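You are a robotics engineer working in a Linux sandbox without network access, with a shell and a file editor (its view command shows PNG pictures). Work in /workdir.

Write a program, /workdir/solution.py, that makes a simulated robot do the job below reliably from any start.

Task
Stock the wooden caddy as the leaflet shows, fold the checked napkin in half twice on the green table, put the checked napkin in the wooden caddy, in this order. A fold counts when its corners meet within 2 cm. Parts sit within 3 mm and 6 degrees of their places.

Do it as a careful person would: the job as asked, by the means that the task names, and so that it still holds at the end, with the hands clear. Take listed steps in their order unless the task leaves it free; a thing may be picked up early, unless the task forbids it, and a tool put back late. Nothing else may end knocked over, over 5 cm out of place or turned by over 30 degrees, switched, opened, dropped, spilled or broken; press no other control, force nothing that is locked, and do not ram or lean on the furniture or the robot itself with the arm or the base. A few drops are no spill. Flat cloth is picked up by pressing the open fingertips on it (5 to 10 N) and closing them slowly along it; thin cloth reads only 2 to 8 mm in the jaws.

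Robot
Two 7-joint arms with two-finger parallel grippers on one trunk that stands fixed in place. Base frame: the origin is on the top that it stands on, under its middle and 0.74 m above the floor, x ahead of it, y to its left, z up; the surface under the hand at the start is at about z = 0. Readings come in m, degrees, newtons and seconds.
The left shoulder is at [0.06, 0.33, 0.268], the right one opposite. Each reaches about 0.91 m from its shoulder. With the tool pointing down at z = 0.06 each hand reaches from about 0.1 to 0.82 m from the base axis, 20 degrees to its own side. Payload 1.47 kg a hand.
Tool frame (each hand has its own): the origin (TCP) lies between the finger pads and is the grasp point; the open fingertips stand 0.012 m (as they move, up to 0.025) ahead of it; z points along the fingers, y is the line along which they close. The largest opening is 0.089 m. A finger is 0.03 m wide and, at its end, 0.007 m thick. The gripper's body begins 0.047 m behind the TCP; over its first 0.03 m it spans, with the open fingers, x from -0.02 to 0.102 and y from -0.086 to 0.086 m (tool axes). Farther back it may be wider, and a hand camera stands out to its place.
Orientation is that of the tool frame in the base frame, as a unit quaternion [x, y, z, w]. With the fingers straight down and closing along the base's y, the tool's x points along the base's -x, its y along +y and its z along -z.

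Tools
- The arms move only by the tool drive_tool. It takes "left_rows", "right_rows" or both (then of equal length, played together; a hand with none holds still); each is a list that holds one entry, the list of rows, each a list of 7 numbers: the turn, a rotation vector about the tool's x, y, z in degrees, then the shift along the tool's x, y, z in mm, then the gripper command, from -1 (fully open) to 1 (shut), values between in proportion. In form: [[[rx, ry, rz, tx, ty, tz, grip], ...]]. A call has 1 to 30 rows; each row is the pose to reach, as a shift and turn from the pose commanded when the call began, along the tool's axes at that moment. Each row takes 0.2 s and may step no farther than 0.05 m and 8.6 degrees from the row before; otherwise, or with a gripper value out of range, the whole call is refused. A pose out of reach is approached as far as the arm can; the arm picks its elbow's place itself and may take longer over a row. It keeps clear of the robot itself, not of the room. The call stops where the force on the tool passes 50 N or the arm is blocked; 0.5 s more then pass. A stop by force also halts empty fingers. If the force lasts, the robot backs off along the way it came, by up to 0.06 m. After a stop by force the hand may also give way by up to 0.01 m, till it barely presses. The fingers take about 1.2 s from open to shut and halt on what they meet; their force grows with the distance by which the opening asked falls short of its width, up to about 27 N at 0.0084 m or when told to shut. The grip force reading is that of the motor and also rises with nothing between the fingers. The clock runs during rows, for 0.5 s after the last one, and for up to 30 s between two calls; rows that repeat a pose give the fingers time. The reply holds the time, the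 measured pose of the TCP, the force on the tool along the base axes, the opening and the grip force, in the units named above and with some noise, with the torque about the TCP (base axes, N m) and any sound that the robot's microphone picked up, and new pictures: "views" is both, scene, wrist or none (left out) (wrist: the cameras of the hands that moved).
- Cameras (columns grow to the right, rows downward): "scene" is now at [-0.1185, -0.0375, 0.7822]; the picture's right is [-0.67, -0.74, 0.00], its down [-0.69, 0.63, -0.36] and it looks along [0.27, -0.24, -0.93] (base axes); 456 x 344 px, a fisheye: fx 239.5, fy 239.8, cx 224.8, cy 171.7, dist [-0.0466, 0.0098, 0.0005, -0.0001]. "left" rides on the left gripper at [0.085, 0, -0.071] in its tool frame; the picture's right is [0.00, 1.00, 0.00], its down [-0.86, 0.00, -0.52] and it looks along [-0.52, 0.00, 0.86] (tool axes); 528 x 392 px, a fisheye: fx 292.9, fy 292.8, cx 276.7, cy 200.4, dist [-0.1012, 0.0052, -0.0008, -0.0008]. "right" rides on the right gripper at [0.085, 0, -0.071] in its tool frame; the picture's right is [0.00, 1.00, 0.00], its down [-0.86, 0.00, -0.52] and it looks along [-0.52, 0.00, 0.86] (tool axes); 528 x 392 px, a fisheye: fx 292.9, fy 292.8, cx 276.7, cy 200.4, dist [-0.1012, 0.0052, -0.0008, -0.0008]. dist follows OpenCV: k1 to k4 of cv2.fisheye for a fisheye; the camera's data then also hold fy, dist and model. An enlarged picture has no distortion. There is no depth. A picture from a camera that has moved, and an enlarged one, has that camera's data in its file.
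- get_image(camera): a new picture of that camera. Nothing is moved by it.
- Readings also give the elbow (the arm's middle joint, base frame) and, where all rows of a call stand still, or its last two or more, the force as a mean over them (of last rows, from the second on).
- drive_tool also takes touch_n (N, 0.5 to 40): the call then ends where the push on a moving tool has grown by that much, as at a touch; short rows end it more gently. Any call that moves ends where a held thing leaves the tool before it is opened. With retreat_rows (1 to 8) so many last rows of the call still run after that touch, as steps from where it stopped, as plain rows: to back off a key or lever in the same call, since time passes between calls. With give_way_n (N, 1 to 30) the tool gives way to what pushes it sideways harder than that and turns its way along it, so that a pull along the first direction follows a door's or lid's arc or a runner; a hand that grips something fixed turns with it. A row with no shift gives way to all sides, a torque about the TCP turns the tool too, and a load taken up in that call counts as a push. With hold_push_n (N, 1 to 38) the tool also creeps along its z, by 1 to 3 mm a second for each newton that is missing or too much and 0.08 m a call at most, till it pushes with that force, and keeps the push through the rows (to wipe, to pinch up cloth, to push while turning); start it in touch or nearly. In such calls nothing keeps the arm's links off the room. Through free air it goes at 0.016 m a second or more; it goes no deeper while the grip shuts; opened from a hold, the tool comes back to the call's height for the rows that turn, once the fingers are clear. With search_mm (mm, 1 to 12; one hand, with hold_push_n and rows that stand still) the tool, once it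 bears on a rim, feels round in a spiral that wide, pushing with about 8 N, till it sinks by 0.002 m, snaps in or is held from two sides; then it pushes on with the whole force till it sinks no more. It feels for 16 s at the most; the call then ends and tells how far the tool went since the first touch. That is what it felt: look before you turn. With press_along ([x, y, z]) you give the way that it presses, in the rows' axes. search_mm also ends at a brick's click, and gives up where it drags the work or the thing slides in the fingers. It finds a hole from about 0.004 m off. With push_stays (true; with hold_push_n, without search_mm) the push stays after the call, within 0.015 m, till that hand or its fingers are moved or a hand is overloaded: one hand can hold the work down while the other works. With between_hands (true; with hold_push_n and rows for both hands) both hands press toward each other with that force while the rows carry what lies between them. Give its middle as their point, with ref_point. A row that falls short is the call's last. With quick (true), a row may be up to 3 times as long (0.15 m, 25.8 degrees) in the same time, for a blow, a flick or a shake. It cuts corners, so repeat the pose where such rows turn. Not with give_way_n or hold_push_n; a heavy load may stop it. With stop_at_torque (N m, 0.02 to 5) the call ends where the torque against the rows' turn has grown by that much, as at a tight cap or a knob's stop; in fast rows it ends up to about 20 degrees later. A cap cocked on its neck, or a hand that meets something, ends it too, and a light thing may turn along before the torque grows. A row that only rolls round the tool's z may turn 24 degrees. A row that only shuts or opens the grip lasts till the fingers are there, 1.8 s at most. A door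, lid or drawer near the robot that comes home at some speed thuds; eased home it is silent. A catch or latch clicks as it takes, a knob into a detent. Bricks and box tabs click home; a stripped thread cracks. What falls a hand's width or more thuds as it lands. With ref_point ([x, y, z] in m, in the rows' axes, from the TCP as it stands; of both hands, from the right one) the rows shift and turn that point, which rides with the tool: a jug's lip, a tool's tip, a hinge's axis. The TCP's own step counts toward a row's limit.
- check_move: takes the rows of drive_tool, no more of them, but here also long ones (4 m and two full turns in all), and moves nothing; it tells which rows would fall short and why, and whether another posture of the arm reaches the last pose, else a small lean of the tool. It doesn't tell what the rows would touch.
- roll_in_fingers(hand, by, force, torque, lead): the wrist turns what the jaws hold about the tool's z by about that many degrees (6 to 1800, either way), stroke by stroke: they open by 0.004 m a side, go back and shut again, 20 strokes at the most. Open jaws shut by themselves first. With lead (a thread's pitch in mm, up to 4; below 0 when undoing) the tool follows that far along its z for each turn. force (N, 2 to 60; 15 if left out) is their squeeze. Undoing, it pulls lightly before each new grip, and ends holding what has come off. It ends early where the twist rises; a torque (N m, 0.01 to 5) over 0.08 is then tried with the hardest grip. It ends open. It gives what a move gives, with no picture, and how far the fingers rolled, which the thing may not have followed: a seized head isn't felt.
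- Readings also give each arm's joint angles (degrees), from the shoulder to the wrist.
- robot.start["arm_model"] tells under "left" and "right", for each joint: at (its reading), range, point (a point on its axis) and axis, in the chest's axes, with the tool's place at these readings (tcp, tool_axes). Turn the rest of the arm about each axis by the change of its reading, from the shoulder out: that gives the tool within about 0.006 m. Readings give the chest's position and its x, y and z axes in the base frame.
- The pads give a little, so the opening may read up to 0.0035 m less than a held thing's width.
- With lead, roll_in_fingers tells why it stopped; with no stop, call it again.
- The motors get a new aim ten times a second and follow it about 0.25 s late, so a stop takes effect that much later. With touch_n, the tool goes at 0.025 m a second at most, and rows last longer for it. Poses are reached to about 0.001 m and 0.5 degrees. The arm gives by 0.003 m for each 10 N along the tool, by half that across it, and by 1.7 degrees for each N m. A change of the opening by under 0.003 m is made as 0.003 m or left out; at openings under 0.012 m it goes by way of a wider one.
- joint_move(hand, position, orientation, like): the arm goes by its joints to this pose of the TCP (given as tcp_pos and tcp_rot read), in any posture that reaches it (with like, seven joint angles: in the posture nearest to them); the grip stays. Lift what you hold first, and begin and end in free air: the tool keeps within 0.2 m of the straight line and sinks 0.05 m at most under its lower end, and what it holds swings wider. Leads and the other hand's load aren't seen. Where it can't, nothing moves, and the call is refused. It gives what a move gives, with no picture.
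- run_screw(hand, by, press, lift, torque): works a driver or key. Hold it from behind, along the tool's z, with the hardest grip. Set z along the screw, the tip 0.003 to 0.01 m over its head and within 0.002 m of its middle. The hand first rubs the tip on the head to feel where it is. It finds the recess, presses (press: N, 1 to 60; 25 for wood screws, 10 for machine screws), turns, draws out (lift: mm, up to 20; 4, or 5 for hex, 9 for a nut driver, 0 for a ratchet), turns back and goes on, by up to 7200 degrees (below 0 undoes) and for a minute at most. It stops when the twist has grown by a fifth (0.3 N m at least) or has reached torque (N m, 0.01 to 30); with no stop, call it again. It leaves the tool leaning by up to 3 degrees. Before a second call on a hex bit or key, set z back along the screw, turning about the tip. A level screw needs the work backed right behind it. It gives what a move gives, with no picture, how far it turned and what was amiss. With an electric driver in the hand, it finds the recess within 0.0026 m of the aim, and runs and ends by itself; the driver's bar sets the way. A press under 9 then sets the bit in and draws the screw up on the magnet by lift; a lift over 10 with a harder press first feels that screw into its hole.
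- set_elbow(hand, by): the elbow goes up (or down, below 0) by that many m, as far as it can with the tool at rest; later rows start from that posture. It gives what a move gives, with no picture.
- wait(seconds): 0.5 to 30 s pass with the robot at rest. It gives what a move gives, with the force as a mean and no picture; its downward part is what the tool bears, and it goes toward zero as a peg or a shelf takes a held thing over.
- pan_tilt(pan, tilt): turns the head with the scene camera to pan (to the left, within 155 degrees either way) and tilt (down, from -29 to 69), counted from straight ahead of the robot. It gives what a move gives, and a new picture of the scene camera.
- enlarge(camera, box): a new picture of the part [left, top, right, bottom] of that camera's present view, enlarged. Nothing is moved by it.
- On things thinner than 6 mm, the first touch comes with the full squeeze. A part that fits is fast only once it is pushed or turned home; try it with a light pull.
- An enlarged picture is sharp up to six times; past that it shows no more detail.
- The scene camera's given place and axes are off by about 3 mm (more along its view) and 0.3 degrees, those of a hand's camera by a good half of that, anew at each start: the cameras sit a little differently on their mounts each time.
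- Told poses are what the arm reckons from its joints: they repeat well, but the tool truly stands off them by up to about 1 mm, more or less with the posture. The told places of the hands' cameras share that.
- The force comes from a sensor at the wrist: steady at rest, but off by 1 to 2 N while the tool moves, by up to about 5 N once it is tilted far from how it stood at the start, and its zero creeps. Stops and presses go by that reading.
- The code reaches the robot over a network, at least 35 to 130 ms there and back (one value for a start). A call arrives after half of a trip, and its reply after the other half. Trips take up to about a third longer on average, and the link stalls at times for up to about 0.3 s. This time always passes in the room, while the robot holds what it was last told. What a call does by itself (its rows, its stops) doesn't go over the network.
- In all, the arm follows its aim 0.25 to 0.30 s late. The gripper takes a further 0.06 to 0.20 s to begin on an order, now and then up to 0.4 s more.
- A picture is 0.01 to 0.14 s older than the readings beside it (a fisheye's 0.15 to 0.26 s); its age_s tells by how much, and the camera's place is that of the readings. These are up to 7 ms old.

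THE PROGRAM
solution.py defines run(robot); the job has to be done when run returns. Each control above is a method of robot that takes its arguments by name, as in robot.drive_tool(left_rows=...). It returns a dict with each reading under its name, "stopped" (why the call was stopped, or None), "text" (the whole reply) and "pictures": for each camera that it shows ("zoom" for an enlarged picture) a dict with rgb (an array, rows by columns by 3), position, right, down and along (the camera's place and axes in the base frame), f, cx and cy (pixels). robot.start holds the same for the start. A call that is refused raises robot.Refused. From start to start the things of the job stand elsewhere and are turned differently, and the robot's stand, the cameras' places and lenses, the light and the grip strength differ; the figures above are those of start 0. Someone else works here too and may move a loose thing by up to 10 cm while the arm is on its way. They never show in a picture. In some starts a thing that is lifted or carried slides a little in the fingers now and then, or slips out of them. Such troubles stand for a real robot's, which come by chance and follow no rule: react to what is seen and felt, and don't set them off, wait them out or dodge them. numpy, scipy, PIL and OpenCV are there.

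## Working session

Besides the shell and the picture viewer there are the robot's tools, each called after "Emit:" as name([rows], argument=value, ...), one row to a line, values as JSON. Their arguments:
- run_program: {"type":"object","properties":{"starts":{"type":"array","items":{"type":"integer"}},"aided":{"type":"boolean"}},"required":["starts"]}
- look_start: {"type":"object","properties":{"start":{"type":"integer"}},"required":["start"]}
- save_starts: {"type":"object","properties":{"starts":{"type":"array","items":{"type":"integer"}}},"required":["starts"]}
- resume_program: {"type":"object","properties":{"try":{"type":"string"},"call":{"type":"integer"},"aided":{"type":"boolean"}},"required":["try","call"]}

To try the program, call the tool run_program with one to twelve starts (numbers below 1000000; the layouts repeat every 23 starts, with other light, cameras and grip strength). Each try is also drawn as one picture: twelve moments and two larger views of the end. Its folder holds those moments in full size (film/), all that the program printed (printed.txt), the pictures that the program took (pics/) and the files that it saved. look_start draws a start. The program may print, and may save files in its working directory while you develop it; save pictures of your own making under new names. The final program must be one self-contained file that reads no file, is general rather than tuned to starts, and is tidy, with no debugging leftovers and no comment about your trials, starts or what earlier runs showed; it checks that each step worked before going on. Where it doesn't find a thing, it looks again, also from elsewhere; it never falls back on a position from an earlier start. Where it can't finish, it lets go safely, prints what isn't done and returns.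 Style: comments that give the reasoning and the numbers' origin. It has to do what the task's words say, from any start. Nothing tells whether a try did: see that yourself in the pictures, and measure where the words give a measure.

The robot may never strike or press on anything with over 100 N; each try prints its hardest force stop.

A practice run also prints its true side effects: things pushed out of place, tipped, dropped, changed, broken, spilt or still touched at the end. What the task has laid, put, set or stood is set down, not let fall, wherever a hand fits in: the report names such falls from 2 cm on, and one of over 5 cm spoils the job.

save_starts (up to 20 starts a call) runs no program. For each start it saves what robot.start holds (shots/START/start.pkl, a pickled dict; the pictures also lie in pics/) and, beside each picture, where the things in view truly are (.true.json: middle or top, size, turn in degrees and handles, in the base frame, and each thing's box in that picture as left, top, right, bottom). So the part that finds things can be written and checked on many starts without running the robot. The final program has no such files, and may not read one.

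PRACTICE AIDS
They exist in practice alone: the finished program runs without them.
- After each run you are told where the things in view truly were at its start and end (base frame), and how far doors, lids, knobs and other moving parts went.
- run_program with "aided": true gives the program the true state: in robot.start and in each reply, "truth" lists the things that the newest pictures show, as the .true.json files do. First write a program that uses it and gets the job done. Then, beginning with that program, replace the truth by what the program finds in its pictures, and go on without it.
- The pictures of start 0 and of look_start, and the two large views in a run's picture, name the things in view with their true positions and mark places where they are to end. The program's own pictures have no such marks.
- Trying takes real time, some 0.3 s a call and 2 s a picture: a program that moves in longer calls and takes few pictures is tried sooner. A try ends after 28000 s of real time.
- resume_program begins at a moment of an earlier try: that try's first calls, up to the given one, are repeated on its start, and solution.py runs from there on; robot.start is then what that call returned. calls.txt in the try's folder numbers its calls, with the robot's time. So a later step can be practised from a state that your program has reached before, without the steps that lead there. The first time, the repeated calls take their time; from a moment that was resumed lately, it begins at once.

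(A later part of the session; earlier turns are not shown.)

Emit:
run_program(starts=[91,92,93,94,95,96,97,98,99,100], aided=true)

```text
start 91: the program ran to its end; ended at 366 s after 246 calls; force stops 0; side effects: none; picture: runs/082_start91/film.png
truly, at the start (base frame, m): white shaker middle [0.717, -0.297, 0.048], turned 135.0 degrees; black shaker middle [0.674, -0.419, 0.048], turned 135.0 degrees; red sauce bottle middle [0.552, -0.462, 0.055], turned 135.0 degrees; green sauce bottle middle [0.729, -0.364, 0.055], turned 135.0 degrees; orange sauce bottle middle [0.607, -0.407, 0.055], turned 135.0 degrees; ranch bottle middle [0.662, -0.352, 0.055], turned 135.0 degrees; lime juice bottle middle [0.619, -0.474, 0.055], turned 135.0 degrees; checked napkin middle [0.194, 0.027, 0.014], its own corners [[0.247, 0.031, 0.001], [0.231, -0.056, 0.004], [0.12, -0.092, 0.001], [0.168, 0.155, 0.001]], 35% lying open; green table top [0.214, -0.26, 0.0], turned 135.0 degrees; wooden caddy top [0.508, -0.227, 0.006], turned 135.0 degrees; table caddy leaflet middle [0.241, -0.581, 0.133], turned 146.0 degrees; wooden caddy middle [0.486, -0.249, 0.015], turned 135.0 degrees
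truly, at the end (base frame, m): white shaker middle [0.479, -0.425, 0.048], turned 135.0 degrees; black shaker middle [0.451, -0.397, 0.048], turned 135.0 degrees; red sauce bottle middle [0.422, -0.368, 0.055], turned 135.0 degrees; green sauce bottle middle [0.395, -0.341, 0.055], turned 135.0 degrees; orange sauce bottle middle [0.366, -0.312, 0.055], turned 140.0 degrees; ranch bottle middle [0.338, -0.284, 0.055], turned 135.0 degrees; lime juice bottle middle [0.31, -0.256, 0.055], turned 135.0 degrees; checked napkin middle [0.506, -0.22, 0.01], its own corners [[0.399, -0.212, 0.008], [0.396, -0.21, 0.007], [0.395, -0.212, 0.007], [0.399, -0.212, 0.009]], 24% lying open; green table top [0.214, -0.26, 0.0], turned 135.0 degrees; wooden caddy top [0.508, -0.227, 0.006], turned 135.0 degrees; wooden caddy middle [0.486, -0.249, 0.015], turned 135.0 degrees; bottle board middle [0.654, -0.4, 0.004], turned 135.0 degrees; soup bowl middle [0.368, 0.679, 0.194], turned -135.0 degrees; table caddy leaflet middle [0.241, -0.581, 0.133], turned 146.0 degrees
Done: the caddy is stocked, and the napkin lies in it, folded twice.
short@70 cr(0.31 0.75) cr(0.21 0.41) cl(0.21 0.67) lw2.4[-1:1.3] rw2.4[-5:1.3] D290 f(0:2,4 0.34 11,2) f(1:-1,1 0.26 9,-2) 
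 fold1@194 -1,2 -3,-3 | P(344,168 0.93) el( 0.13 6,1) er(0:1,-3 0.17 1,-2) lw3.5[16,15,3,-12,12,8:0.8] rw4.0[-9,-4,-17,2,7,7:2.2] over 0.00 
 pinched2 -0,3,2 -3,-3,0 J-154 | 
 hung -0,1,2 -8,13,1 J-148 | el( 0.27 -2,-10) er(1:2,-1 0.15 -3,6) t(1:-0,-0 0.37 g6,-7) stray 4.3 
 laid2 0,3,2 -4,-3,-2 J-160 | 
 fold2@226 -4,-3 1,1 0,0 M6 | W(290,314) tray [0.7, -1.5, 0.0] 0.2 P(169,175 0.90) rw4.8[7:2.5] 
 pinched@239 -5,-4 0,1 -1,0 M7 | 
 tray@244 -1,-2 -4,1 -4,1 M4 | W(290,314) tray [0.7, -0.1, 0.0] 0.0 room [1.6, 7.0, 6.0] [45. 19.] [0.166 0.169] elb-325@133 real 846

start 92: the program ran to its end; ended at 444 s after 254 calls; force stops 0; side effects: none; picture: runs/082_start92/film.png
truly, at the start (base frame, m): white shaker middle [0.717, -0.297, 0.048], turned 135.0 degrees; black shaker middle [0.674, -0.419, 0.048], turned 135.0 degrees; red sauce bottle middle [0.552, -0.462, 0.055], turned 135.0 degrees; green sauce bottle middle [0.729, -0.364, 0.055], turned 135.0 degrees; orange sauce bottle middle [0.607, -0.407, 0.055], turned 135.0 degrees; ranch bottle middle [0.662, -0.352, 0.055], turned 135.0 degrees; lime juice bottle middle [0.619, -0.474, 0.055], turned 135.0 degrees; checked napkin middle [0.194, 0.027, 0.014], its own corners [[0.247, 0.031, 0.001], [0.231, -0.056, 0.004], [0.12, -0.092, 0.001], [0.168, 0.155, 0.001]], 35% lying open; green table top [0.214, -0.26, 0.0], turned 135.0 degrees; wooden caddy top [0.508, -0.227, 0.006], turned 135.0 degrees; table caddy leaflet middle [0.249, -0.608, 0.133], turned 127.0 degrees; wooden caddy middle [0.486, -0.249, 0.015], turned 135.0 degrees; bottle board middle [0.654, -0.4, 0.004], turned 135.0 degrees
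truly, at the end (base frame, m): white shaker middle [0.468, -0.426, 0.048], turned 135.0 degrees; black shaker middle [0.44, -0.397, 0.048], turned 135.0 degrees; red sauce bottle middle [0.412, -0.37, 0.055], turned 138.0 degrees; green sauce bottle middle [0.384, -0.339, 0.055], turned 141.0 degrees; orange sauce bottle middle [0.356, -0.311, 0.055], turned 135.0 degrees; ranch bottle middle [0.328, -0.284, 0.055], turned 137.0 degrees; lime juice bottle middle [0.3, -0.254, 0.055], turned 135.0 degrees; checked napkin middle [0.494, -0.219, 0.01], its own corners [[0.383, -0.215, 0.008], [0.385, -0.209, 0.008], [0.383, -0.211, 0.007], [0.384, -0.216, 0.009]], 25% lying open; green table top [0.214, -0.26, 0.0], turned 135.0 degrees; wooden caddy top [0.499, -0.228, 0.006], turned 134.0 degrees; wooden caddy middle [0.477, -0.25, 0.015], turned 134.0 degrees; bottle board middle [0.654, -0.4, 0.004], turned 135.0 degrees; soup bowl middle [0.368, 0.679, 0.194], turned -135.0 degrees
Done: the caddy is stocked, and the napkin lies in it, folded twice.
search short@71 search search search cr(0.30 0.78) cr(0.17 0.37) cl(0.23 0.67) lw2.4[2:1.3] rw2.4[-3:1.3] D286 f(0:-1,2 0.38 3,-5) f(1:0,1 0.28 5,-3) 
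 fold1@198 -1,6 -5,5 | P(351,169 0.93) el( 0.12 4,1) er(0:2,-2 0.12 3,-1) lw3.5[11,8:1.4] rw3.8[-11,-1:2.0] over 0.00 
 pinched2 1,1,2 -5,1,0 J-155 | 
 hung 1,1,2 -8,8,-1 J-147 | el( 0.26 -1,-14) er(1:5,-0 0.26 2,6) t(1:0,-0 0.38 g3,-6) stray 11.6 
 laid2 1,1,3 -7,-11,0 J-160 | 
 hung 1,1,3 -6,9,-1 J-144 | el( 0.23 -6,-7) er(1:4,-1 0.16 -4,4) t(1:1,-0 0.38 g7,-4) stray 3.6 
 laid2 0,0,2 -3,-3,-1 J-156 | 
 fold2@234 -4,-4 -4,-6 -1,-6 M8 | W(289,313) tray [0.8, -1.9, 0.0] 0.2 P(172,174 0.93) rw4.9[9:2.5] 
 pinched@247 -4,-4 -4,-5 -1,-6 M6 | 
 tray@252 0,-3 -4,-6 -3,-6 M7 | W(290,313) tray [0.1, 0.1, 0.0] 0.0 room [7.9, 6.5, 6.0] [44. 20.] [0.165 0.172] elb-332@143 real 1016

start 93: the program ran to its end; ended at 463 s after 285 calls; force stops 0; side effects: none; picture: runs/082_start93/film.png
truly, at the start (base frame, m): white shaker middle [0.717, -0.297, 0.048], turned 135.0 degrees; black shaker middle [0.674, -0.419, 0.048], turned 135.0 degrees; red sauce bottle middle [0.552, -0.462, 0.055], turned 135.0 degrees; green sauce bottle middle [0.729, -0.364, 0.055], turned 135.0 degrees; orange sauce bottle middle [0.607, -0.407, 0.055], turned 135.0 degrees; ranch bottle middle [0.662, -0.352, 0.055], turned 135.0 degrees; lime juice bottle middle [0.619, -0.474, 0.055], turned 135.0 degrees; checked napkin middle [0.194, 0.027, 0.014], its own corners [[0.247, 0.031, 0.001], [0.231, -0.055, 0.004], [0.12, -0.092, 0.001], [0.168, 0.155, 0.001]], 35% lying open; green table top [0.214, -0.26, 0.0], turned 135.0 degrees; wooden caddy top [0.508, -0.227, 0.006], turned 135.0 degrees; table caddy leaflet middle [0.346, -0.633, 0.133], turned 123.0 degrees; wooden caddy middle [0.486, -0.249, 0.015], turned 135.0 degrees
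truly, at the end (base frame, m): white shaker middle [0.476, -0.424, 0.048], turned 136.0 degrees; black shaker middle [0.447, -0.395, 0.048], turned 135.0 degrees; red sauce bottle middle [0.419, -0.367, 0.055], turned 135.0 degrees; green sauce bottle middle [0.391, -0.338, 0.055], turned 135.0 degrees; orange sauce bottle middle [0.362, -0.31, 0.055], turned 135.0 degrees; ranch bottle middle [0.335, -0.282, 0.055], turned 137.0 degrees; lime juice bottle middle [0.306, -0.253, 0.055], turned 135.0 degrees; checked napkin middle [0.509, -0.217, 0.011], its own corners [[0.398, -0.195, 0.007], [0.403, -0.191, 0.007], [0.398, -0.196, 0.007], [0.402, -0.195, 0.009]], 24% lying open; green table top [0.214, -0.26, 0.0], turned 135.0 degrees; wooden caddy top [0.505, -0.226, 0.006], turned 135.0 degrees; wooden caddy middle [0.483, -0.248, 0.015], turned 135.0 degrees; bottle board middle [0.654, -0.399, 0.004], turned 135.0 degrees; soup bowl middle [0.368, 0.679, 0.194], turned -135.0 degrees; table caddy leaflet middle [0.346, -0.633, 0.133], turned 123.0 degrees
Done: the caddy is stocked, and the napkin lies in it, folded twice.
short@70 search search cr(0.30 0.75) cr(0.23 0.41) cl(0.23 0.70) lw2.4[-1:1.3] rw1.9[12,1:1.0] D288 f(0:2,3 0.35 4,-1) f(1:-2,-1 0.27 1,-1) 
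 fold1@197 0,1 -4,2 | P(347,168 0.92) el( 0.15 7,1) er(0:-0,-3 0.19 2,-1) lw4.0[14,-4,-3:1.3] rw3.6[-5,-24,6:2.4] over 0.00 
 pinched2 -0,4,4 -3,1,0 J-156 | 
 again@217 -4,3 -4,1 | el( 0.14 0,0) er(0:-2,1 0.17 2,3) lw3.6[10,12,-3:1.0] rw4.3[-16,3,7:2.2] over 0.00 
 pinched2 1,4,3 -2,1,0 J-155 | 
 hung 1,2,3 -11,1,1 J-149 | el( 0.28 -4,-13) er(1:1,-2 0.24 -2,3) t(1:-2,-1 0.40 g5,-4) stray 10.5 
 laid2 1,3,3 -6,-11,-1 J-160 | 
 hung 1,4,2 -8,1,2 J-146 | el( 0.26 -1,-15) er(1:1,-1 0.19 0,-0) t(1:-4,-1 0.39 g4,-0) stray 7.4 
 laid2 1,2,3 -6,-7,-1 J-155 | 
 hung 0,3,3 -8,-1,2 J-144 | el( 0.23 1,-14) er(1:1,-1 0.22 -0,4) t(1:-2,-0 0.38 g4,-5) stray 9.9 
 laid2 1,2,3 -6,-8,-1 J-156 | 
 hung 0,3,3 -8,2,1 J-144 | el( 0.26 -2,-14) er(1:2,-2 0.19 -1,0) t(1:-2,-2 0.40 g5,0) stray 7.1 
 laid2 1,4,3 -6,-7,-1 J-156 | 
 fold2@265 -6,-6 0,-8 1,-9 M9 | W(290,313) tray [-0.7, -3.0, 0.0] 0.1 P(169,175 0.90) rw4.8[1:2.5] 
 pinched@278 -6,-8 0,0 1,-6 M10 | 
 tray@283 0,-7 -2,-4 1,-6 M7 | W(290,313) tray [-0.7, -0.1, 0.0] 0.0 room [3.3, 12.3, 6.0] [40.  5.] [0.166 0.169] elb-334@135 real 1160

start 94: the program ran to its end; ended at 419 s after 278 calls; force stops 0; side effects: none; picture: runs/082_start94/film.png
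truly, at the start (base frame, m): white shaker middle [0.717, -0.297, 0.048], turned 135.0 degrees; black shaker middle [0.674, -0.419, 0.048], turned 135.0 degrees; red sauce bottle middle [0.552, -0.462, 0.055], turned 135.0 degrees; green sauce bottle middle [0.729, -0.364, 0.055], turned 135.0 degrees; orange sauce bottle middle [0.607, -0.407, 0.055], turned 135.0 degrees; ranch bottle middle [0.662, -0.352, 0.055], turned 135.0 degrees; lime juice bottle middle [0.619, -0.474, 0.055], turned 135.0 degrees; checked napkin middle [0.194, 0.027, 0.014], its own corners [[0.247, 0.031, 0.001], [0.231, -0.055, 0.004], [0.12, -0.092, 0.001], [0.168, 0.155, 0.001]], 35% lying open; green table top [0.214, -0.26, 0.0], turned 135.0 degrees; wooden caddy top [0.508, -0.227, 0.006], turned 135.0 degrees; table caddy leaflet middle [0.264, -0.628, 0.133], turned 122.0 degrees; wooden caddy middle [0.486, -0.249, 0.015], turned 135.0 degrees
truly, at the end (base frame, m): white shaker middle [0.478, -0.425, 0.048], turned 134.0 degrees; black shaker middle [0.45, -0.397, 0.048], turned 135.0 degrees; red sauce bottle middle [0.421, -0.368, 0.055], turned 135.0 degrees; green sauce bottle middle [0.394, -0.34, 0.055], turned 135.0 degrees; orange sauce bottle middle [0.365, -0.311, 0.055], turned 135.0 degrees; ranch bottle middle [0.337, -0.283, 0.055], turned 136.0 degrees; lime juice bottle middle [0.309, -0.256, 0.055], turned 135.0 degrees; checked napkin middle [0.516, -0.226, 0.018], its own corners [[0.419, -0.19, 0.007], [0.421, -0.194, 0.007], [0.414, -0.202, 0.007], [0.421, -0.19, 0.008]], 19% lying open; green table top [0.214, -0.26, 0.0], turned 135.0 degrees; wooden caddy top [0.507, -0.227, 0.006], turned 135.0 degrees; wooden caddy middle [0.485, -0.249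, 0.015], turned 135.0 degrees; bottle board middle [0.654, -0.399, 0.004], turned 135.0 degrees; soup bowl middle [0.368, 0.679, 0.194], turned -135.0 degrees
Done: the caddy is stocked, and the napkin lies in it, folded twice.
short@70 search cr(0.36 0.78) cr(0.18 0.42) cl(0.24 0.68) lw2.3[2:1.3] rw2.0[4:1.3] D285 f(0:1,2 0.36 5,2) f(1:-0,3 0.29 4,6) 
 fold1@194 -1,1 -4,-1 | P(344,167 0.93) el( 0.13 2,-1) er(0:3,-3 0.13 4,-2) lw3.9[27,5:0.9] rw4.3[-20,8:2.3] over 0.00 
 pinched2 1,-0,1 -4,-3,0 J-156 | 
 hung 0,0,2 -10,-4,1 J-149 | el( 0.20 2,-17) er(1:2,-4 0.28 -0,3) t(1:-2,-0 0.39 g4,-7) stray 10.4 
 laid2 1,1,2 -6,-12,-1 J-161 | 
 hung 0,0,1 -8,-2,0 J-146 | el( 0.18 2,-18) er(1:2,-1 0.27 1,6) t(1:-2,-0 0.40 g3,-6) stray 10.6 
 laid2 1,0,2 -8,-13,-1 J-156 | 
 hung 0,0,2 -8,-1,0 J-144 | el( 0.19 -1,-17) er(1:2,-1 0.25 -1,6) t(1:-1,-1 0.39 g4,-6) stray 9.6 
 laid2 0,0,1 -8,-11,-1 J-156 | 
 hung 1,-1,1 -7,0,1 J-144 | el( 0.22 2,-18) er(1:2,-1 0.22 -1,3) t(1:-1,-1 0.37 g4,-3) stray 9.0 
 laid2 0,0,2 -6,-9,-1 J-155 | 
 fold2@246 -6,-9 1,-5 1,-4 M11 | W(288,313) tray [-1.4, -3.0, 0.0] -0.4 P(169,175 0.91) rw3.5[3:2.5] 
 pinched@259 -7,-10 1,-2 1,-3 M12 | 
 again2@263 -7,-10 1,-4 1,-3 M12 | P(166,168 0.87) rw4.7[-2:2.5] 
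 pinched@271 -7,-10 -1,-4 1,-4 M12 | 
 tray@276 -1,-11 3,3 4,1 M14 | W(288,313) tray [0.0, -0.1, 0.0] 0.0 room [1.5, 5.5, 6.0] [49. 20.] [0.146 0.17 ] elb-328@134 real 1050

start 95: the program ran to its end; ended at 421 s after 254 calls; force stops 0; side effects: none; picture: runs/082_start95/film.png
truly, at the start (base frame, m): white shaker middle [0.717, -0.297, 0.048], turned 135.0 degrees; black shaker middle [0.674, -0.419, 0.048], turned 135.0 degrees; red sauce bottle middle [0.552, -0.462, 0.055], turned 135.0 degrees; green sauce bottle middle [0.729, -0.364, 0.055], turned 135.0 degrees; orange sauce bottle middle [0.607, -0.407, 0.055], turned 135.0 degrees; ranch bottle middle [0.662, -0.352, 0.055], turned 135.0 degrees; lime juice bottle middle [0.619, -0.474, 0.055], turned 135.0 degrees; checked napkin middle [0.194, 0.027, 0.014], its own corners [[0.247, 0.031, 0.001], [0.231, -0.055, 0.004], [0.12, -0.092, 0.001], [0.168, 0.155, 0.001]], 35% lying open; green table top [0.214, -0.26, 0.0], turned 135.0 degrees; wooden caddy top [0.508, -0.227, 0.006], turned 135.0 degrees; table caddy leaflet middle [0.335, -0.607, 0.133], turned 139.0 degrees; wooden caddy middle [0.486, -0.249, 0.015], turned 135.0 degrees; bottle board middle [0.654, -0.399, 0.004], turned 135.0 degrees
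truly, at the end (base frame, m): white shaker middle [0.478, -0.426, 0.048], turned 135.0 degrees; black shaker middle [0.45, -0.398, 0.048], turned 136.0 degrees; red sauce bottle middle [0.42, -0.369, 0.055], turned 136.0 degrees; green sauce bottle middle [0.392, -0.342, 0.055], turned 136.0 degrees; orange sauce bottle middle [0.364, -0.313, 0.055], turned 136.0 degrees; ranch bottle middle [0.336, -0.285, 0.055], turned 132.0 degrees; lime juice bottle middle [0.307, -0.256, 0.055], turned 138.0 degrees; checked napkin middle [0.501, -0.218, 0.01], its own corners [[0.391, -0.216, 0.008], [0.392, -0.212, 0.007], [0.391, -0.215, 0.007], [0.392, -0.215, 0.009]], 25% lying open; green table top [0.214, -0.26, 0.0], turned 135.0 degrees; wooden caddy top [0.505, -0.227, 0.006], turned 135.0 degrees; wooden caddy middle [0.483, -0.249, 0.015], turned 135.0 degrees; bottle board middle [0.654, -0.399, 0.004], turned 135.0 degrees; table caddy leaflet middle [0.335, -0.607, 0.133], turned 139.0 degrees; soup bowl middle [0.368, 0.679, 0.194], turned -135.0 degrees
Done: the caddy is stocked, and the napkin lies in it, folded twice.
search short@71 search search search cr(0.32 0.77) cr(0.22 0.40) cl(0.21 0.63) lw2.4[18,-12,2:1.1] rw2.1[4:1.3] D283 f(0:-0,1 0.38 4,-6) f(1:2,1 0.28 7,0) 
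 fold1@199 -2,5 -4,6 | P(350,168 0.92) el( 0.12 4,-1) er(0:2,-2 0.17 2,-2) lw3.5[8:1.7] rw4.6[-5:1.7] over 0.00 
 pinched2 0,0,4 -3,1,0 J-157 | 
 hung 1,1,4 -10,-0,2 J-147 | el( 0.26 2,-11) er(1:4,2 0.19 2,8) t(1:0,2 0.39 g1,-8) stray 7.0 
 laid2 0,0,4 -6,-7,-1 J-161 | 
 hung 0,0,4 -4,2,2 J-144 | el( 0.25 0,-9) er(1:3,2 0.16 2,7) t(1:-0,2 0.39 g1,-7) stray 5.2 
 laid2 1,1,4 -6,-4,-2 J-155 | 
 fold2@234 -6,-4 1,-5 0,-6 M8 | W(290,313) tray [3.5, -1.5, 0.0] 0.5 P(170,175 0.90) rw5.3[10:2.5] 
 pinched@247 -5,-4 1,-4 -1,-5 M6 | 
 tray@252 -1,-3 -2,-2 -2,-4 M4 | W(290,313) tray [-0.2, -0.6, 0.0] -0.4 room [6.9, 8.7, 6.0] [46. 20.] [0.166 0.17 ] elb-326@191 real 1008

start 96: the program ran to its end; ended at 386 s after 254 calls; force stops 0; side effects: none; picture: runs/082_start96/film.png
truly, at the start (base frame, m): white shaker middle [0.717, -0.297, 0.048], turned 135.0 degrees; black shaker middle [0.674, -0.419, 0.048], turned 135.0 degrees; red sauce bottle middle [0.552, -0.462, 0.055], turned 135.0 degrees; green sauce bottle middle [0.729, -0.364, 0.055], turned 135.0 degrees; orange sauce bottle middle [0.607, -0.407, 0.055], turned 135.0 degrees; ranch bottle middle [0.662, -0.352, 0.055], turned 135.0 degrees; lime juice bottle middle [0.619, -0.474, 0.055], turned 135.0 degrees; checked napkin middle [0.194, 0.027, 0.014], its own corners [[0.247, 0.031, 0.001], [0.231, -0.055, 0.004], [0.12, -0.092, 0.001], [0.168, 0.155, 0.001]], 35% lying open; green table top [0.214, -0.26, 0.0], turned 135.0 degrees; wooden caddy top [0.508, -0.227, 0.006], turned 135.0 degrees; wooden caddy middle [0.486, -0.249, 0.015], turned 135.0 degrees; table caddy leaflet middle [0.186, -0.633, 0.133], turned 132.0 degrees; bottle board middle [0.654, -0.399,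 0.004], turned 135.0 degrees
truly, at the end (base frame, m): white shaker middle [0.479, -0.426, 0.048], turned 136.0 degrees; black shaker middle [0.45, -0.397, 0.048], turned 135.0 degrees; red sauce bottle middle [0.422, -0.369, 0.055], turned 135.0 degrees; green sauce bottle middle [0.394, -0.34, 0.055], turned 135.0 degrees; orange sauce bottle middle [0.366, -0.312, 0.055], turned 135.0 degrees; ranch bottle middle [0.338, -0.284, 0.055], turned 135.0 degrees; lime juice bottle middle [0.309, -0.255, 0.055], turned 135.0 degrees; checked napkin middle [0.501, -0.218, 0.01], its own corners [[0.393, -0.213, 0.008], [0.391, -0.209, 0.008], [0.388, -0.21, 0.007], [0.393, -0.213, 0.009]], 25% lying open; green table top [0.214, -0.26, 0.0], turned 135.0 degrees; wooden caddy top [0.508, -0.227, 0.006], turned 135.0 degrees; wooden caddy middle [0.486, -0.249, 0.015], turned 135.0 degrees; bottle board middle [0.654, -0.399, 0.004], turned 135.0 degrees; soup bowl middle [0.368, 0.679, 0.194], turned -135.0 degrees
Done: the caddy is stocked, and the napkin lies in it, folded twice.
short@70 cr(0.33 0.83) cr(0.20 0.40) cl(0.19 0.67) lw2.3[9,10,-3:0.7] rw2.3[-0:1.3] D285 f(0:-0,6 0.39 4,0) f(1:-1,0 0.32 4,-2) 
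 fold1@196 -1,6 -3,1 | P(348,169 0.92) el( 0.13 3,1) er(0:1,-3 0.15 -0,-2) lw3.6[10,6:1.4] rw4.0[-18,9:2.2] over 0.00 
 pinched2 1,1,2 -4,1,0 J-154 | 
 hung 0,1,1 -6,4,0 J-148 | el( 0.29 -7,-14) er(1:3,-1 0.21 -0,4) t(1:-2,-0 0.38 g5,-6) stray 7.9 
 laid2 1,1,1 -4,-8,-1 J-160 | 
 hung 0,1,1 -5,5,-1 J-145 | el( 0.28 -5,-12) er(1:2,-1 0.16 -2,4) t(1:-2,-0 0.38 g6,-4) stray 4.0 
 laid2 -0,1,2 -2,-4,-1 J-156 | 
 fold2@232 -2,-4 -4,0 -4,-1 M5 | W(290,314) tray [0.7, -1.5, 0.0] 0.3 P(170,173 0.92) rw6.8[15,17,1:1.5] 
 pinched@247 -3,-4 -4,0 -6,-1 M6 | 
 tray@252 1,-3 -4,-1 -4,-1 M6 | W(290,314) tray [0.7, -0.1, 0.0] 0.0 room [5.9, 3.6, 6.0] [41. 23.] [0.166 0.171] elb-325@188 real 932

start 97: the program ran to its end; ended at 461 s after 294 calls; force stops 0; side effects: none; picture: runs/082_start97/film.png
truly, at the start (base frame, m): white shaker middle [0.717, -0.297, 0.048], turned 135.0 degrees; black shaker middle [0.674, -0.419, 0.048], turned 135.0 degrees; red sauce bottle middle [0.552, -0.462, 0.055], turned 135.0 degrees; green sauce bottle middle [0.729, -0.364, 0.055], turned 135.0 degrees; orange sauce bottle middle [0.607, -0.407, 0.055], turned 135.0 degrees; ranch bottle middle [0.662, -0.352, 0.055], turned 135.0 degrees; lime juice bottle middle [0.619, -0.474, 0.055], turned 135.0 degrees; checked napkin middle [0.194, 0.027, 0.014], its own corners [[0.247, 0.031, 0.001], [0.231, -0.055, 0.004], [0.12, -0.092, 0.001], [0.168, 0.155, 0.001]], 35% lying open; green table top [0.214, -0.26, 0.0], turned 135.0 degrees; wooden caddy top [0.508, -0.227, 0.006], turned 135.0 degrees; table caddy leaflet middle [0.249, -0.62, 0.133], turned 119.0 degrees; wooden caddy middle [0.486, -0.249, 0.015], turned 135.0 degrees; bottle board middle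 [0.654, -0.399, 0.004], turned 135.0 degrees
truly, at the end (base frame, m): white shaker middle [0.479, -0.426, 0.048], turned 136.0 degrees; black shaker middle [0.451, -0.398, 0.048], turned 135.0 degrees; red sauce bottle middle [0.423, -0.369, 0.055], turned 136.0 degrees; green sauce bottle middle [0.395, -0.34, 0.055], turned 141.0 degrees; orange sauce bottle middle [0.366, -0.312, 0.055], turned 135.0 degrees; ranch bottle middle [0.338, -0.284, 0.055], turned 134.0 degrees; lime juice bottle middle [0.309, -0.256, 0.055], turned 135.0 degrees; checked napkin middle [0.506, -0.22, 0.01], its own corners [[0.397, -0.218, 0.007], [0.398, -0.207, 0.008], [0.394, -0.212, 0.007], [0.398, -0.218, 0.008]], 25% lying open; green table top [0.214, -0.26, 0.0], turned 135.0 degrees; wooden caddy top [0.508, -0.227, 0.006], turned 135.0 degrees; wooden caddy middle [0.486, -0.249, 0.015], turned 135.0 degrees; bottle board middle [0.654, -0.399, 0.004], turned 135.0 degrees; soup bowl middle [0.368, 0.679, 0.194], turned -135.0 degrees
Done: the caddy is stocked, and the napkin lies in it, folded twice.
short@78 cr(0.33 0.85) cr(0.20 0.42) cl(0.20 0.67) lw2.4[15,-0:0.8] rw2.4[1:1.3] D284 f(0:2,1 0.38 2,-5) f(1:0,0 0.27 1,0) 
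 fold1@203 -1,4 -3,3 | P(348,167 0.93) el( 0.12 6,-2) er(0:3,-2 0.12 5,-2) lw4.3[14,14,-2,-16,1:1.3] rw2.9[1,-4,-21,11,2:2.0] over 0.00 
 pinched2 -1,-1,3 -5,1,0 J-157 | 
 again@225 -1,-0 -5,1 | el( 0.14 -0,-1) er(0:4,0 0.19 3,6) lw4.1[15,10,-13,2:1.3] rw4.1[4,-9,-10,-2:2.0] over 0.00 
 pinched2 0,1,2 -5,1,0 J-156 | 
 hung 1,1,1 -8,-4,3 J-151 | el( 0.26 -2,-12) er(1:4,-2 0.26 -1,0) t(1:-1,-1 0.36 g6,-1) stray 11.7 
 laid2 1,1,2 -7,-13,-1 J-161 | 
 hung 1,1,2 -4,-3,2 J-147 | el( 0.22 -1,-11) er(1:4,-1 0.24 -1,2) t(1:-0,-0 0.36 g5,-2) stray 11.3 
 laid2 0,1,1 -8,-11,-1 J-156 | 
 hung 0,1,2 -4,-2,2 J-145 | el( 0.24 -1,-11) er(1:4,-1 0.23 -0,0) t(1:-0,-1 0.36 g4,-1) stray 10.2 
 laid2 1,1,2 -8,-11,-1 J-156 | 
 hung 0,0,2 -4,-3,3 J-145 | el( 0.24 -3,-9) er(1:3,-1 0.23 -1,2) t(1:-0,-0 0.36 g5,-2) stray 10.2 
 laid2 1,1,2 -8,-9,-1 J-156 | 
 fold2@274 -8,-9 -4,-11 -4,-10 M12 | W(290,311) tray [0.7, -1.5, 0.0] 0.2 P(172,177 0.91) rw4.8[3:2.5] 
 pinched@287 -8,-10 -5,-9 -6,-10 M13 | 
 tray@292 -1,-6 -8,-8 -7,-8 M11 | W(290,314) tray [0.7, -0.1, 0.0] 0.0 room [5.2, 7.1, 6.0] [45. 18.] [0.166 0.173] elb-326@141 real 1147

start 98: the program ran to its end; ended at 418 s after 265 calls; force stops 0; side effects: none; picture: runs/082_start98/film.png
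truly, at the start (base frame, m): white shaker middle [0.717, -0.297, 0.048], turned 135.0 degrees; black shaker middle [0.674, -0.419, 0.048], turned 135.0 degrees; red sauce bottle middle [0.552, -0.462, 0.055], turned 135.0 degrees; green sauce bottle middle [0.729, -0.364, 0.055], turned 135.0 degrees; orange sauce bottle middle [0.607, -0.407, 0.055], turned 135.0 degrees; ranch bottle middle [0.662, -0.352, 0.055], turned 135.0 degrees; lime juice bottle middle [0.619, -0.474, 0.055], turned 135.0 degrees; checked napkin middle [0.194, 0.027, 0.014], its own corners [[0.247, 0.031, 0.001], [0.231, -0.056, 0.004], [0.12, -0.092, 0.001], [0.168, 0.155, 0.001]], 35% lying open; green table top [0.214, -0.26, 0.0], turned 135.0 degrees; wooden caddy top [0.508, -0.227, 0.006], turned 135.0 degrees; table caddy leaflet middle [0.313, -0.635, 0.133], turned 128.0 degrees; wooden caddy middle [0.486, -0.249, 0.015], turned 135.0 degrees; bottle board middle [0.654, -0.4, 0.004], turned 135.0 degrees
truly, at the end (base frame, m): white shaker middle [0.478, -0.425, 0.048], turned 136.0 degrees; black shaker middle [0.449, -0.397, 0.048], turned 136.0 degrees; red sauce bottle middle [0.42, -0.368, 0.055], turned 136.0 degrees; green sauce bottle middle [0.392, -0.341, 0.055], turned 135.0 degrees; orange sauce bottle middle [0.364, -0.312, 0.055], turned 135.0 degrees; ranch bottle middle [0.335, -0.284, 0.055], turned 134.0 degrees; lime juice bottle middle [0.306, -0.256, 0.055], turned 135.0 degrees; checked napkin middle [0.502, -0.221, 0.01], its own corners [[0.393, -0.217, 0.008], [0.393, -0.212, 0.007], [0.39, -0.216, 0.007], [0.393, -0.217, 0.009]], 24% lying open; green table top [0.214, -0.26, 0.0], turned 135.0 degrees; wooden caddy top [0.505, -0.227,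 0.006], turned 135.0 degrees; wooden caddy middle [0.483, -0.249, 0.015], turned 135.0 degrees; bottle board middle [0.654, -0.4, 0.004], turned 135.0 degrees; soup bowl middle [0.368, 0.679, 0.194], turned -135.0 degrees
Done: the caddy is stocked, and the napkin lies in it, folded twice.
short@70 search cr(0.33 0.79) cr(0.21 0.39) cl(0.23 0.66) lw2.1[17,-1:0.8] rw2.1[20,-17,-15,13,15,-14:1.2] D286 f(0:0,1 0.42 3,-3) f(1:-1,0 0.27 3,1) 
 fold1@200 -1,3 -6,1 | P(348,168 0.92) el( 0.15 5,4) er(0:1,-3 0.17 4,-2) lw3.5[20,-5,-2:1.1] rw4.6[-2,-10,-7:2.0] over 0.00 
 pinched2 0,0,3 -5,2,0 J-156 | 
 hung 0,1,3 -15,-2,2 J-150 | el( 0.30 1,-18) er(1:3,-1 0.27 1,3) t(1:-2,-1 0.41 g3,-2) stray 10.8 
 laid2 1,1,3 -7,-11,-1 J-161 | 
 hung 0,0,2 -10,1,2 J-145 | el( 0.28 -2,-14) er(1:3,-1 0.19 -2,3) t(1:-1,-0 0.39 g5,-3) stray 7.8 
 laid2 1,1,2 -5,-6,-1 J-156 | 
 hung 0,1,3 -11,4,1 J-143 | el( 0.27 -5,-11) er(1:2,-0 0.18 -4,7) t(1:-2,-1 0.37 g8,-6) stray 7.9 
 laid2 0,0,2 -7,-7,-2 J-156 | 
 fold2@245 -7,-7 -1,-6 -1,-5 M10 | W(290,313) tray [0.7, -1.5, 0.0] 0.0 P(169,175 0.89) rw4.9[5:2.5] 
 pinched@258 -8,-8 -1,-5 -2,-5 M11 | 
 tray@263 -1,-5 -4,-4 -4,-4 M5 | W(290,313) tray [0.2, -0.6, 0.0] 0.4 room [4.3, 4.7, 6.0] [46. 21.] [0.166 0.17 ] elb-326@134 real 996

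start 99: the program ran to its end; ended at 404 s after 250 calls; force stops 0; side effects: none; picture: runs/082_start99/film.png
truly, at the start (base frame, m): white shaker middle [0.717, -0.297, 0.048], turned 135.0 degrees; black shaker middle [0.674, -0.419, 0.048], turned 135.0 degrees; red sauce bottle middle [0.552, -0.462, 0.055], turned 135.0 degrees; green sauce bottle middle [0.729, -0.364, 0.055], turned 135.0 degrees; orange sauce bottle middle [0.607, -0.407, 0.055], turned 135.0 degrees; ranch bottle middle [0.662, -0.352, 0.055], turned 135.0 degrees; lime juice bottle middle [0.619, -0.474, 0.055], turned 135.0 degrees; checked napkin middle [0.194, 0.027, 0.014], its own corners [[0.247, 0.031, 0.001], [0.231, -0.055, 0.004], [0.12, -0.092, 0.001], [0.168, 0.155, 0.001]], 35% lying open; green table top [0.214, -0.26, 0.0], turned 135.0 degrees; wooden caddy top [0.508, -0.227, 0.006], turned 135.0 degrees; table caddy leaflet middle [0.298, -0.668, 0.133], turned 149.0 degrees; wooden caddy middle [0.486, -0.249, 0.015], turned 135.0 degrees
truly, at the end (base frame, m): white shaker middle [0.479, -0.425, 0.048], turned 134.0 degrees; black shaker middle [0.45, -0.397, 0.048], turned 135.0 degrees; red sauce bottle middle [0.423, -0.368, 0.055], turned 135.0 degrees; green sauce bottle middle [0.395, -0.34, 0.055], turned 135.0 degrees; orange sauce bottle middle [0.366, -0.312, 0.055], turned 135.0 degrees; ranch bottle middle [0.338, -0.284, 0.055], turned 135.0 degrees; lime juice bottle middle [0.31, -0.256, 0.055], turned 135.0 degrees; checked napkin middle [0.506, -0.219, 0.01], its own corners [[0.397, -0.211, 0.009], [0.396, -0.211, 0.007], [0.394, -0.213, 0.007], [0.397, -0.213, 0.009]], 25% lying open; green table top [0.214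, -0.26, 0.0], turned 135.0 degrees; wooden caddy top [0.508, -0.227, 0.006], turned 135.0 degrees; wooden caddy middle [0.486, -0.249, 0.015], turned 135.0 degrees; bottle board middle [0.654, -0.399, 0.004], turned 135.0 degrees; soup bowl middle [0.368, 0.679, 0.194], turned -135.0 degrees
Done: the caddy is stocked, and the napkin lies in it, folded twice.
short@70 cr(0.32 0.80) cr(0.23 0.41) cl(0.19 0.60) lw2.5[20,-4:0.7] rw2.5[1:1.3] D285 f(0:1,2 0.43 2,-4) f(1:1,0 0.27 2,1) 
 fold1@194 -1,6 -4,-4 | P(345,168 0.92) el( 0.14 5,2) er(0:2,-2 0.15 1,-2) lw3.5[19,-6:1.1] rw4.0[-30,3:2.6] over 0.00 
 pinched2 0,1,2 -3,-3,0 J-156 | 
 hung 1,1,2 -9,6,0 J-148 | el( 0.30 2,-14) er(1:3,-0 0.21 1,4) t(1:-0,-0 0.44 g2,-4) stray 6.7 
 laid2 0,1,2 -6,-6,0 J-160 | 
 hung 1,1,2 -10,10,0 J-144 | el( 0.28 2,-14) er(1:3,-1 0.18 -0,1) t(1:0,-0 0.45 g3,-1) stray 4.1 
 laid2 1,2,2 -4,-4,0 J-156 | 
 fold2@230 -4,-4 1,-3 3,-1 M8 | W(288,324) tray [0.0, -1.5, 0.0] 0.0 P(170,174 0.89) rw4.7[1:2.5] 
 pinched@243 -5,-5 2,-1 3,0 M9 | 
 tray@248 0,-3 -2,-1 -1,1 M4 | W(288,311) tray [0.0, -0.1, 0.0] 0.0 room [5.4, 7.4, 6.0] [46. 19.] [0.166 0.168] elb-326@186 real 953

start 100: the program ran to its end; ended at 491 s after 323 calls; force stops 0; side effects: none; picture: runs/082_start100/film.png
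truly, at the start (base frame, m): white shaker middle [0.717, -0.297, 0.048], turned 135.0 degrees; black shaker middle [0.674, -0.419, 0.048], turned 135.0 degrees; red sauce bottle middle [0.552, -0.462, 0.055], turned 135.0 degrees; green sauce bottle middle [0.729, -0.364, 0.055], turned 135.0 degrees; orange sauce bottle middle [0.607, -0.407, 0.055], turned 135.0 degrees; ranch bottle middle [0.662, -0.352, 0.055], turned 135.0 degrees; lime juice bottle middle [0.619, -0.474, 0.055], turned 135.0 degrees; checked napkin middle [0.194, 0.027, 0.014], its own corners [[0.247, 0.031, 0.001], [0.231, -0.055, 0.004], [0.12, -0.092, 0.001], [0.168, 0.155, 0.001]], 35% lying open; green table top [0.214, -0.26, 0.0], turned 135.0 degrees; wooden caddy top [0.508, -0.227, 0.006], turned 135.0 degrees; table caddy leaflet middle [0.309, -0.598, 0.133], turned 115.0 degrees; wooden caddy middle [0.486, -0.249, 0.015], turned 135.0 degrees; bottle board middle [0.654, -0.399, 0.004], turned 135.0 degrees
truly, at the end (base frame, m): white shaker middle [0.479, -0.426, 0.048], turned 135.0 degrees; black shaker middle [0.45, -0.397, 0.048], turned 135.0 degrees; red sauce bottle middle [0.423, -0.37, 0.055], turned 135.0 degrees; green sauce bottle middle [0.395, -0.341, 0.055], turned 135.0 degrees; orange sauce bottle middle [0.366, -0.313, 0.055], turned 135.0 degrees; ranch bottle middle [0.338, -0.283, 0.055], turned 141.0 degrees; lime juice bottle middle [0.309, -0.256, 0.055], turned 134.0 degrees; checked napkin middle [0.311, 0.06, 0.002], its own corners [[0.146, 0.116, 0.001], [0.39, -0.11, 0.001], [0.354, -0.122, 0.001], [0.142, 0.123, 0.001]], 52% lying open; green table top [0.214, -0.26, 0.0], turned 135.0 degrees; wooden caddy top [0.508, -0.227, 0.006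], turned 135.0 degrees; wooden caddy middle [0.486, -0.249, 0.015], turned 135.0 degrees; table caddy leaflet middle [0.313, -0.6, 0.133], turned 115.0 degrees; soup bowl middle [0.368, 0.679, 0.194], turned -135.0 degrees; bottle board middle [0.654, -0.399, 0.004], turned 135.0 degrees
I have to stop: the napkin's corner isn't where I saw it. Not done: folding the napkin, putting the napkin in the caddy.
short@70 cr(0.43 0.77) cr(0.19 0.30) cl(0.20 0.44) lw2.3[1:1.3] rw2.3[7:1.3] D286 f(0:4,-1 0.44 4,-8) f(1:-1,2 0.27 0,-2) 
 fold1@194 3,6 1,-13 | P(351,167 0.91) el( 0.12 9,-2) er(0:1,-3 0.21 -3,-3) lw4.0[18,12,10,2:0.5] rw2.3[-2,-6,7,1:1.7] over 0.24 
 pinched2 -34,-8,28 2,-13,0 J-157 | 
 again@215 1,-4 2,-13 | el( 0.13 -1,2) er(3:2,3 0.19 4,10) lw4.0[-8,2:1.7] rw2.3[-21,8:2.3] over 1.00 
 pinched2 -33,-6,26 3,-13,0 J-156 | 
 again@229 -1,-3 3,-13 | el( 0.15 1,2) er(0:0,0 0.16 2,3) lw4.0[4,16,-6,-11,5:1.5] rw4.0[-11,-9,13,14,-8:1.5] over 0.00 
 pinched2 1,1,1 7,-18,0 J-156 | 
 hung 1,1,1 -2,-25,16 J-150 | el( 0.12 9,-18) er(2:-1,2 0.15 -24,-35) t(2:-16,30 0.82 g39,7) stray 18.7 
 laid2 1,1,1 -28,-40,4 J-161 | 
 hung 1,1,1 6,-24,16 J-146 | el( 0.12 5,-17) er(2:-2,2 0.14 -25,-35) t(2:-15,30 0.60 g38,7) stray 17.8 
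 laid2 1,1,1 -25,-36,3 J-156 | 
 hung 1,1,1 4,-24,17 J-144 | el( 0.13 5,-14) er(2:-2,2 0.15 -24,-33) t(2:-16,29 0.57 g38,5) stray 18.2 
 laid2 0,1,1 -25,-36,3 J-156 | 
 hung 1,2,1 6,-23,17 J-145 | el( 0.14 5,-13) er(2:-2,2 0.13 -23,-32) t(2:-16,30 0.55 g37,4) stray 16.6 
 laid2 1,2,1 -25,-36,3 J-156 | 
 hung 0,1,1 1,-23,17 J-144 | el( 0.13 5,-13) er(2:-3,2 0.14 -24,-32) t(2:-16,29 0.57 g37,4) stray 17.5 
 laid2 0,1,0 -25,-36,3 J-156 | AFRESH the strip doesn't lie flat LEANT@292 STOP stopped in row 9 (right hand): the arm was blocked (upper arm on somet LEANT@293 LEANT@294 LEANT@295 STOP stopped in row 2 (right hand): the arm was blocked (upper arm on somet LEANT@296 LEANT@297 LEANT@300 cr(0.19 0.46) cl(0.90 0.71) AFRESH the napkin's corner isn't where I saw it cr(0.99 3.55) AFRESH the napkin's corner isn't where I saw it elb-329@133 real 1325
```

```bash
cd /workdir && cat tmp/x.py; python3 tmp/x.py 082_start100 288 300 | cut -c1-520; python3 tmp/x.py 082_start99 68 71 | cut -c1-420
```

```text
import pickle,sys,os
r=sys.argv[1] if sys.argv[1]!='-' else sorted(os.listdir('runs'))[-1]
T=pickle.load(open(f'runs/{r}/text.pkl','rb')); a,b=(int(sys.argv[2]),int(sys.argv[3])) if len(sys.argv)>2 else (0,0)
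for i,(tool,kw,n,text,H) in enumerate(T):
    L=[l for l in text.split('\n') if not l.startswith(('left_','right_','chest','head','clock','left joints allow','right joints allow','picture','truth','done','scene','zoom','left:','right:'))]
    if a<=i+1<=b or (a==b==0 and any(k in text for k in('short','blocked','limit','thud','reach'))):
        kw.pop('views',0); print(i+1,tool,str(kw)[:50],n,' '.join(f"{h[0]}{[round(x) for x in p]}w{w*1000:.1f}" for h,(p,j,w) in H.items()),' / '.join(L)[:330] if tool=='drive_tool' else '')
288 drive_tool {} [2, 2] l[-33, 332, 115]w50.2 r[-43, 201, 115]w50.5 
289 drive_tool {} [4, 4] l[-34, 332, 115]w50.2 r[-42, 201, 115]w50.5 
290 drive_tool {} [2, 2] l[-34, 331, 160]w50.2 r[-43, 201, 160]w50.5 
291 drive_tool {} [11] l[-42, 468, 240]w50.2 r[-43, 201, 160]w50.5 
292 drive_tool {} [15] l[-42, 467, 239]w50.2 r[-271, 128, 239]w50.5 the right upper arm leant on something, up to 65 N / hardest press of base, trunk or arm so far: 58 N / stops so far: 1 / stopped in row 9 (right hand): the arm was blocked (upper arm on something outside); the commanded pose is now the measured one
293 drive_tool {} [1, 1] l[-42, 467, 239]w50.2 r[-271, 128, 239]w50.5 the right upper arm leant on something, up to 44 N / hardest press of base, trunk or arm so far: 58 N / stops so far: 1
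294 drive_tool {} [1] l[-43, 466, 240]w50.2 r[-271, 128, 240]w50.5 the right upper arm leant on something, up to 42 N / hardest press of base, trunk or arm so far: 58 N / stops so far: 1
295 drive_tool {} [8] l[-43, 467, 240]w50.2 r[-274, 127, 240]w50.5 the right upper arm leant on something, up to 58 N / hardest press of base, trunk or arm so far: 58 N / stops so far: 2 / stopped in row 2 (right hand): the arm was blocked (upper arm on something outside); the commanded pose is now the measured one
296 pan_tilt {'pan': 0, 'tilt': 69} [] l[-43, 467, 240]w50.2 r[-275, 127, 240]w50.5 
297 wait {'seconds': 0.5} [] l[-43, 467, 240]w50.2 r[-275, 127, 240]w50.5 
298 get_image {'camera': 'scene'} [] l[-43, 467, 240]w50.2 r[-275, 127, 240]w50.5 
299 enlarge {'camera': 'scene', 'box': [139, 84, 272, 203]} [] l[-43, 467, 240]w50.2 r[-275, 127, 240]w50.5 
300 joint_move {'hand': 'right', 'position': [0.4514710486569212, [] l[-43, 466, 241]w50.2 r[-376, 263, 170]w50.5 
68 drive_tool {} [4] l[-42, 467, 380]w88.7 r[-609, 39, 204]w48.0 
69 get_image {'camera': 'right'} [] l[-42, 467, 380]w88.7 r[-609, 39, 204]w48.0 
70 drive_tool {} [10] l[-42, 467, 380]w88.7 r[-827, 254, 161]w54.8 right hand out of reach, approached as far as the arm can: row 8 (row 8: the arm is stretched; short by 0.008 m and 0.0 degrees)
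71 get_image {'camera': 'right'} [] l[-42, 467, 380]w88.7 r[-827, 254, 161]w54.8 
```

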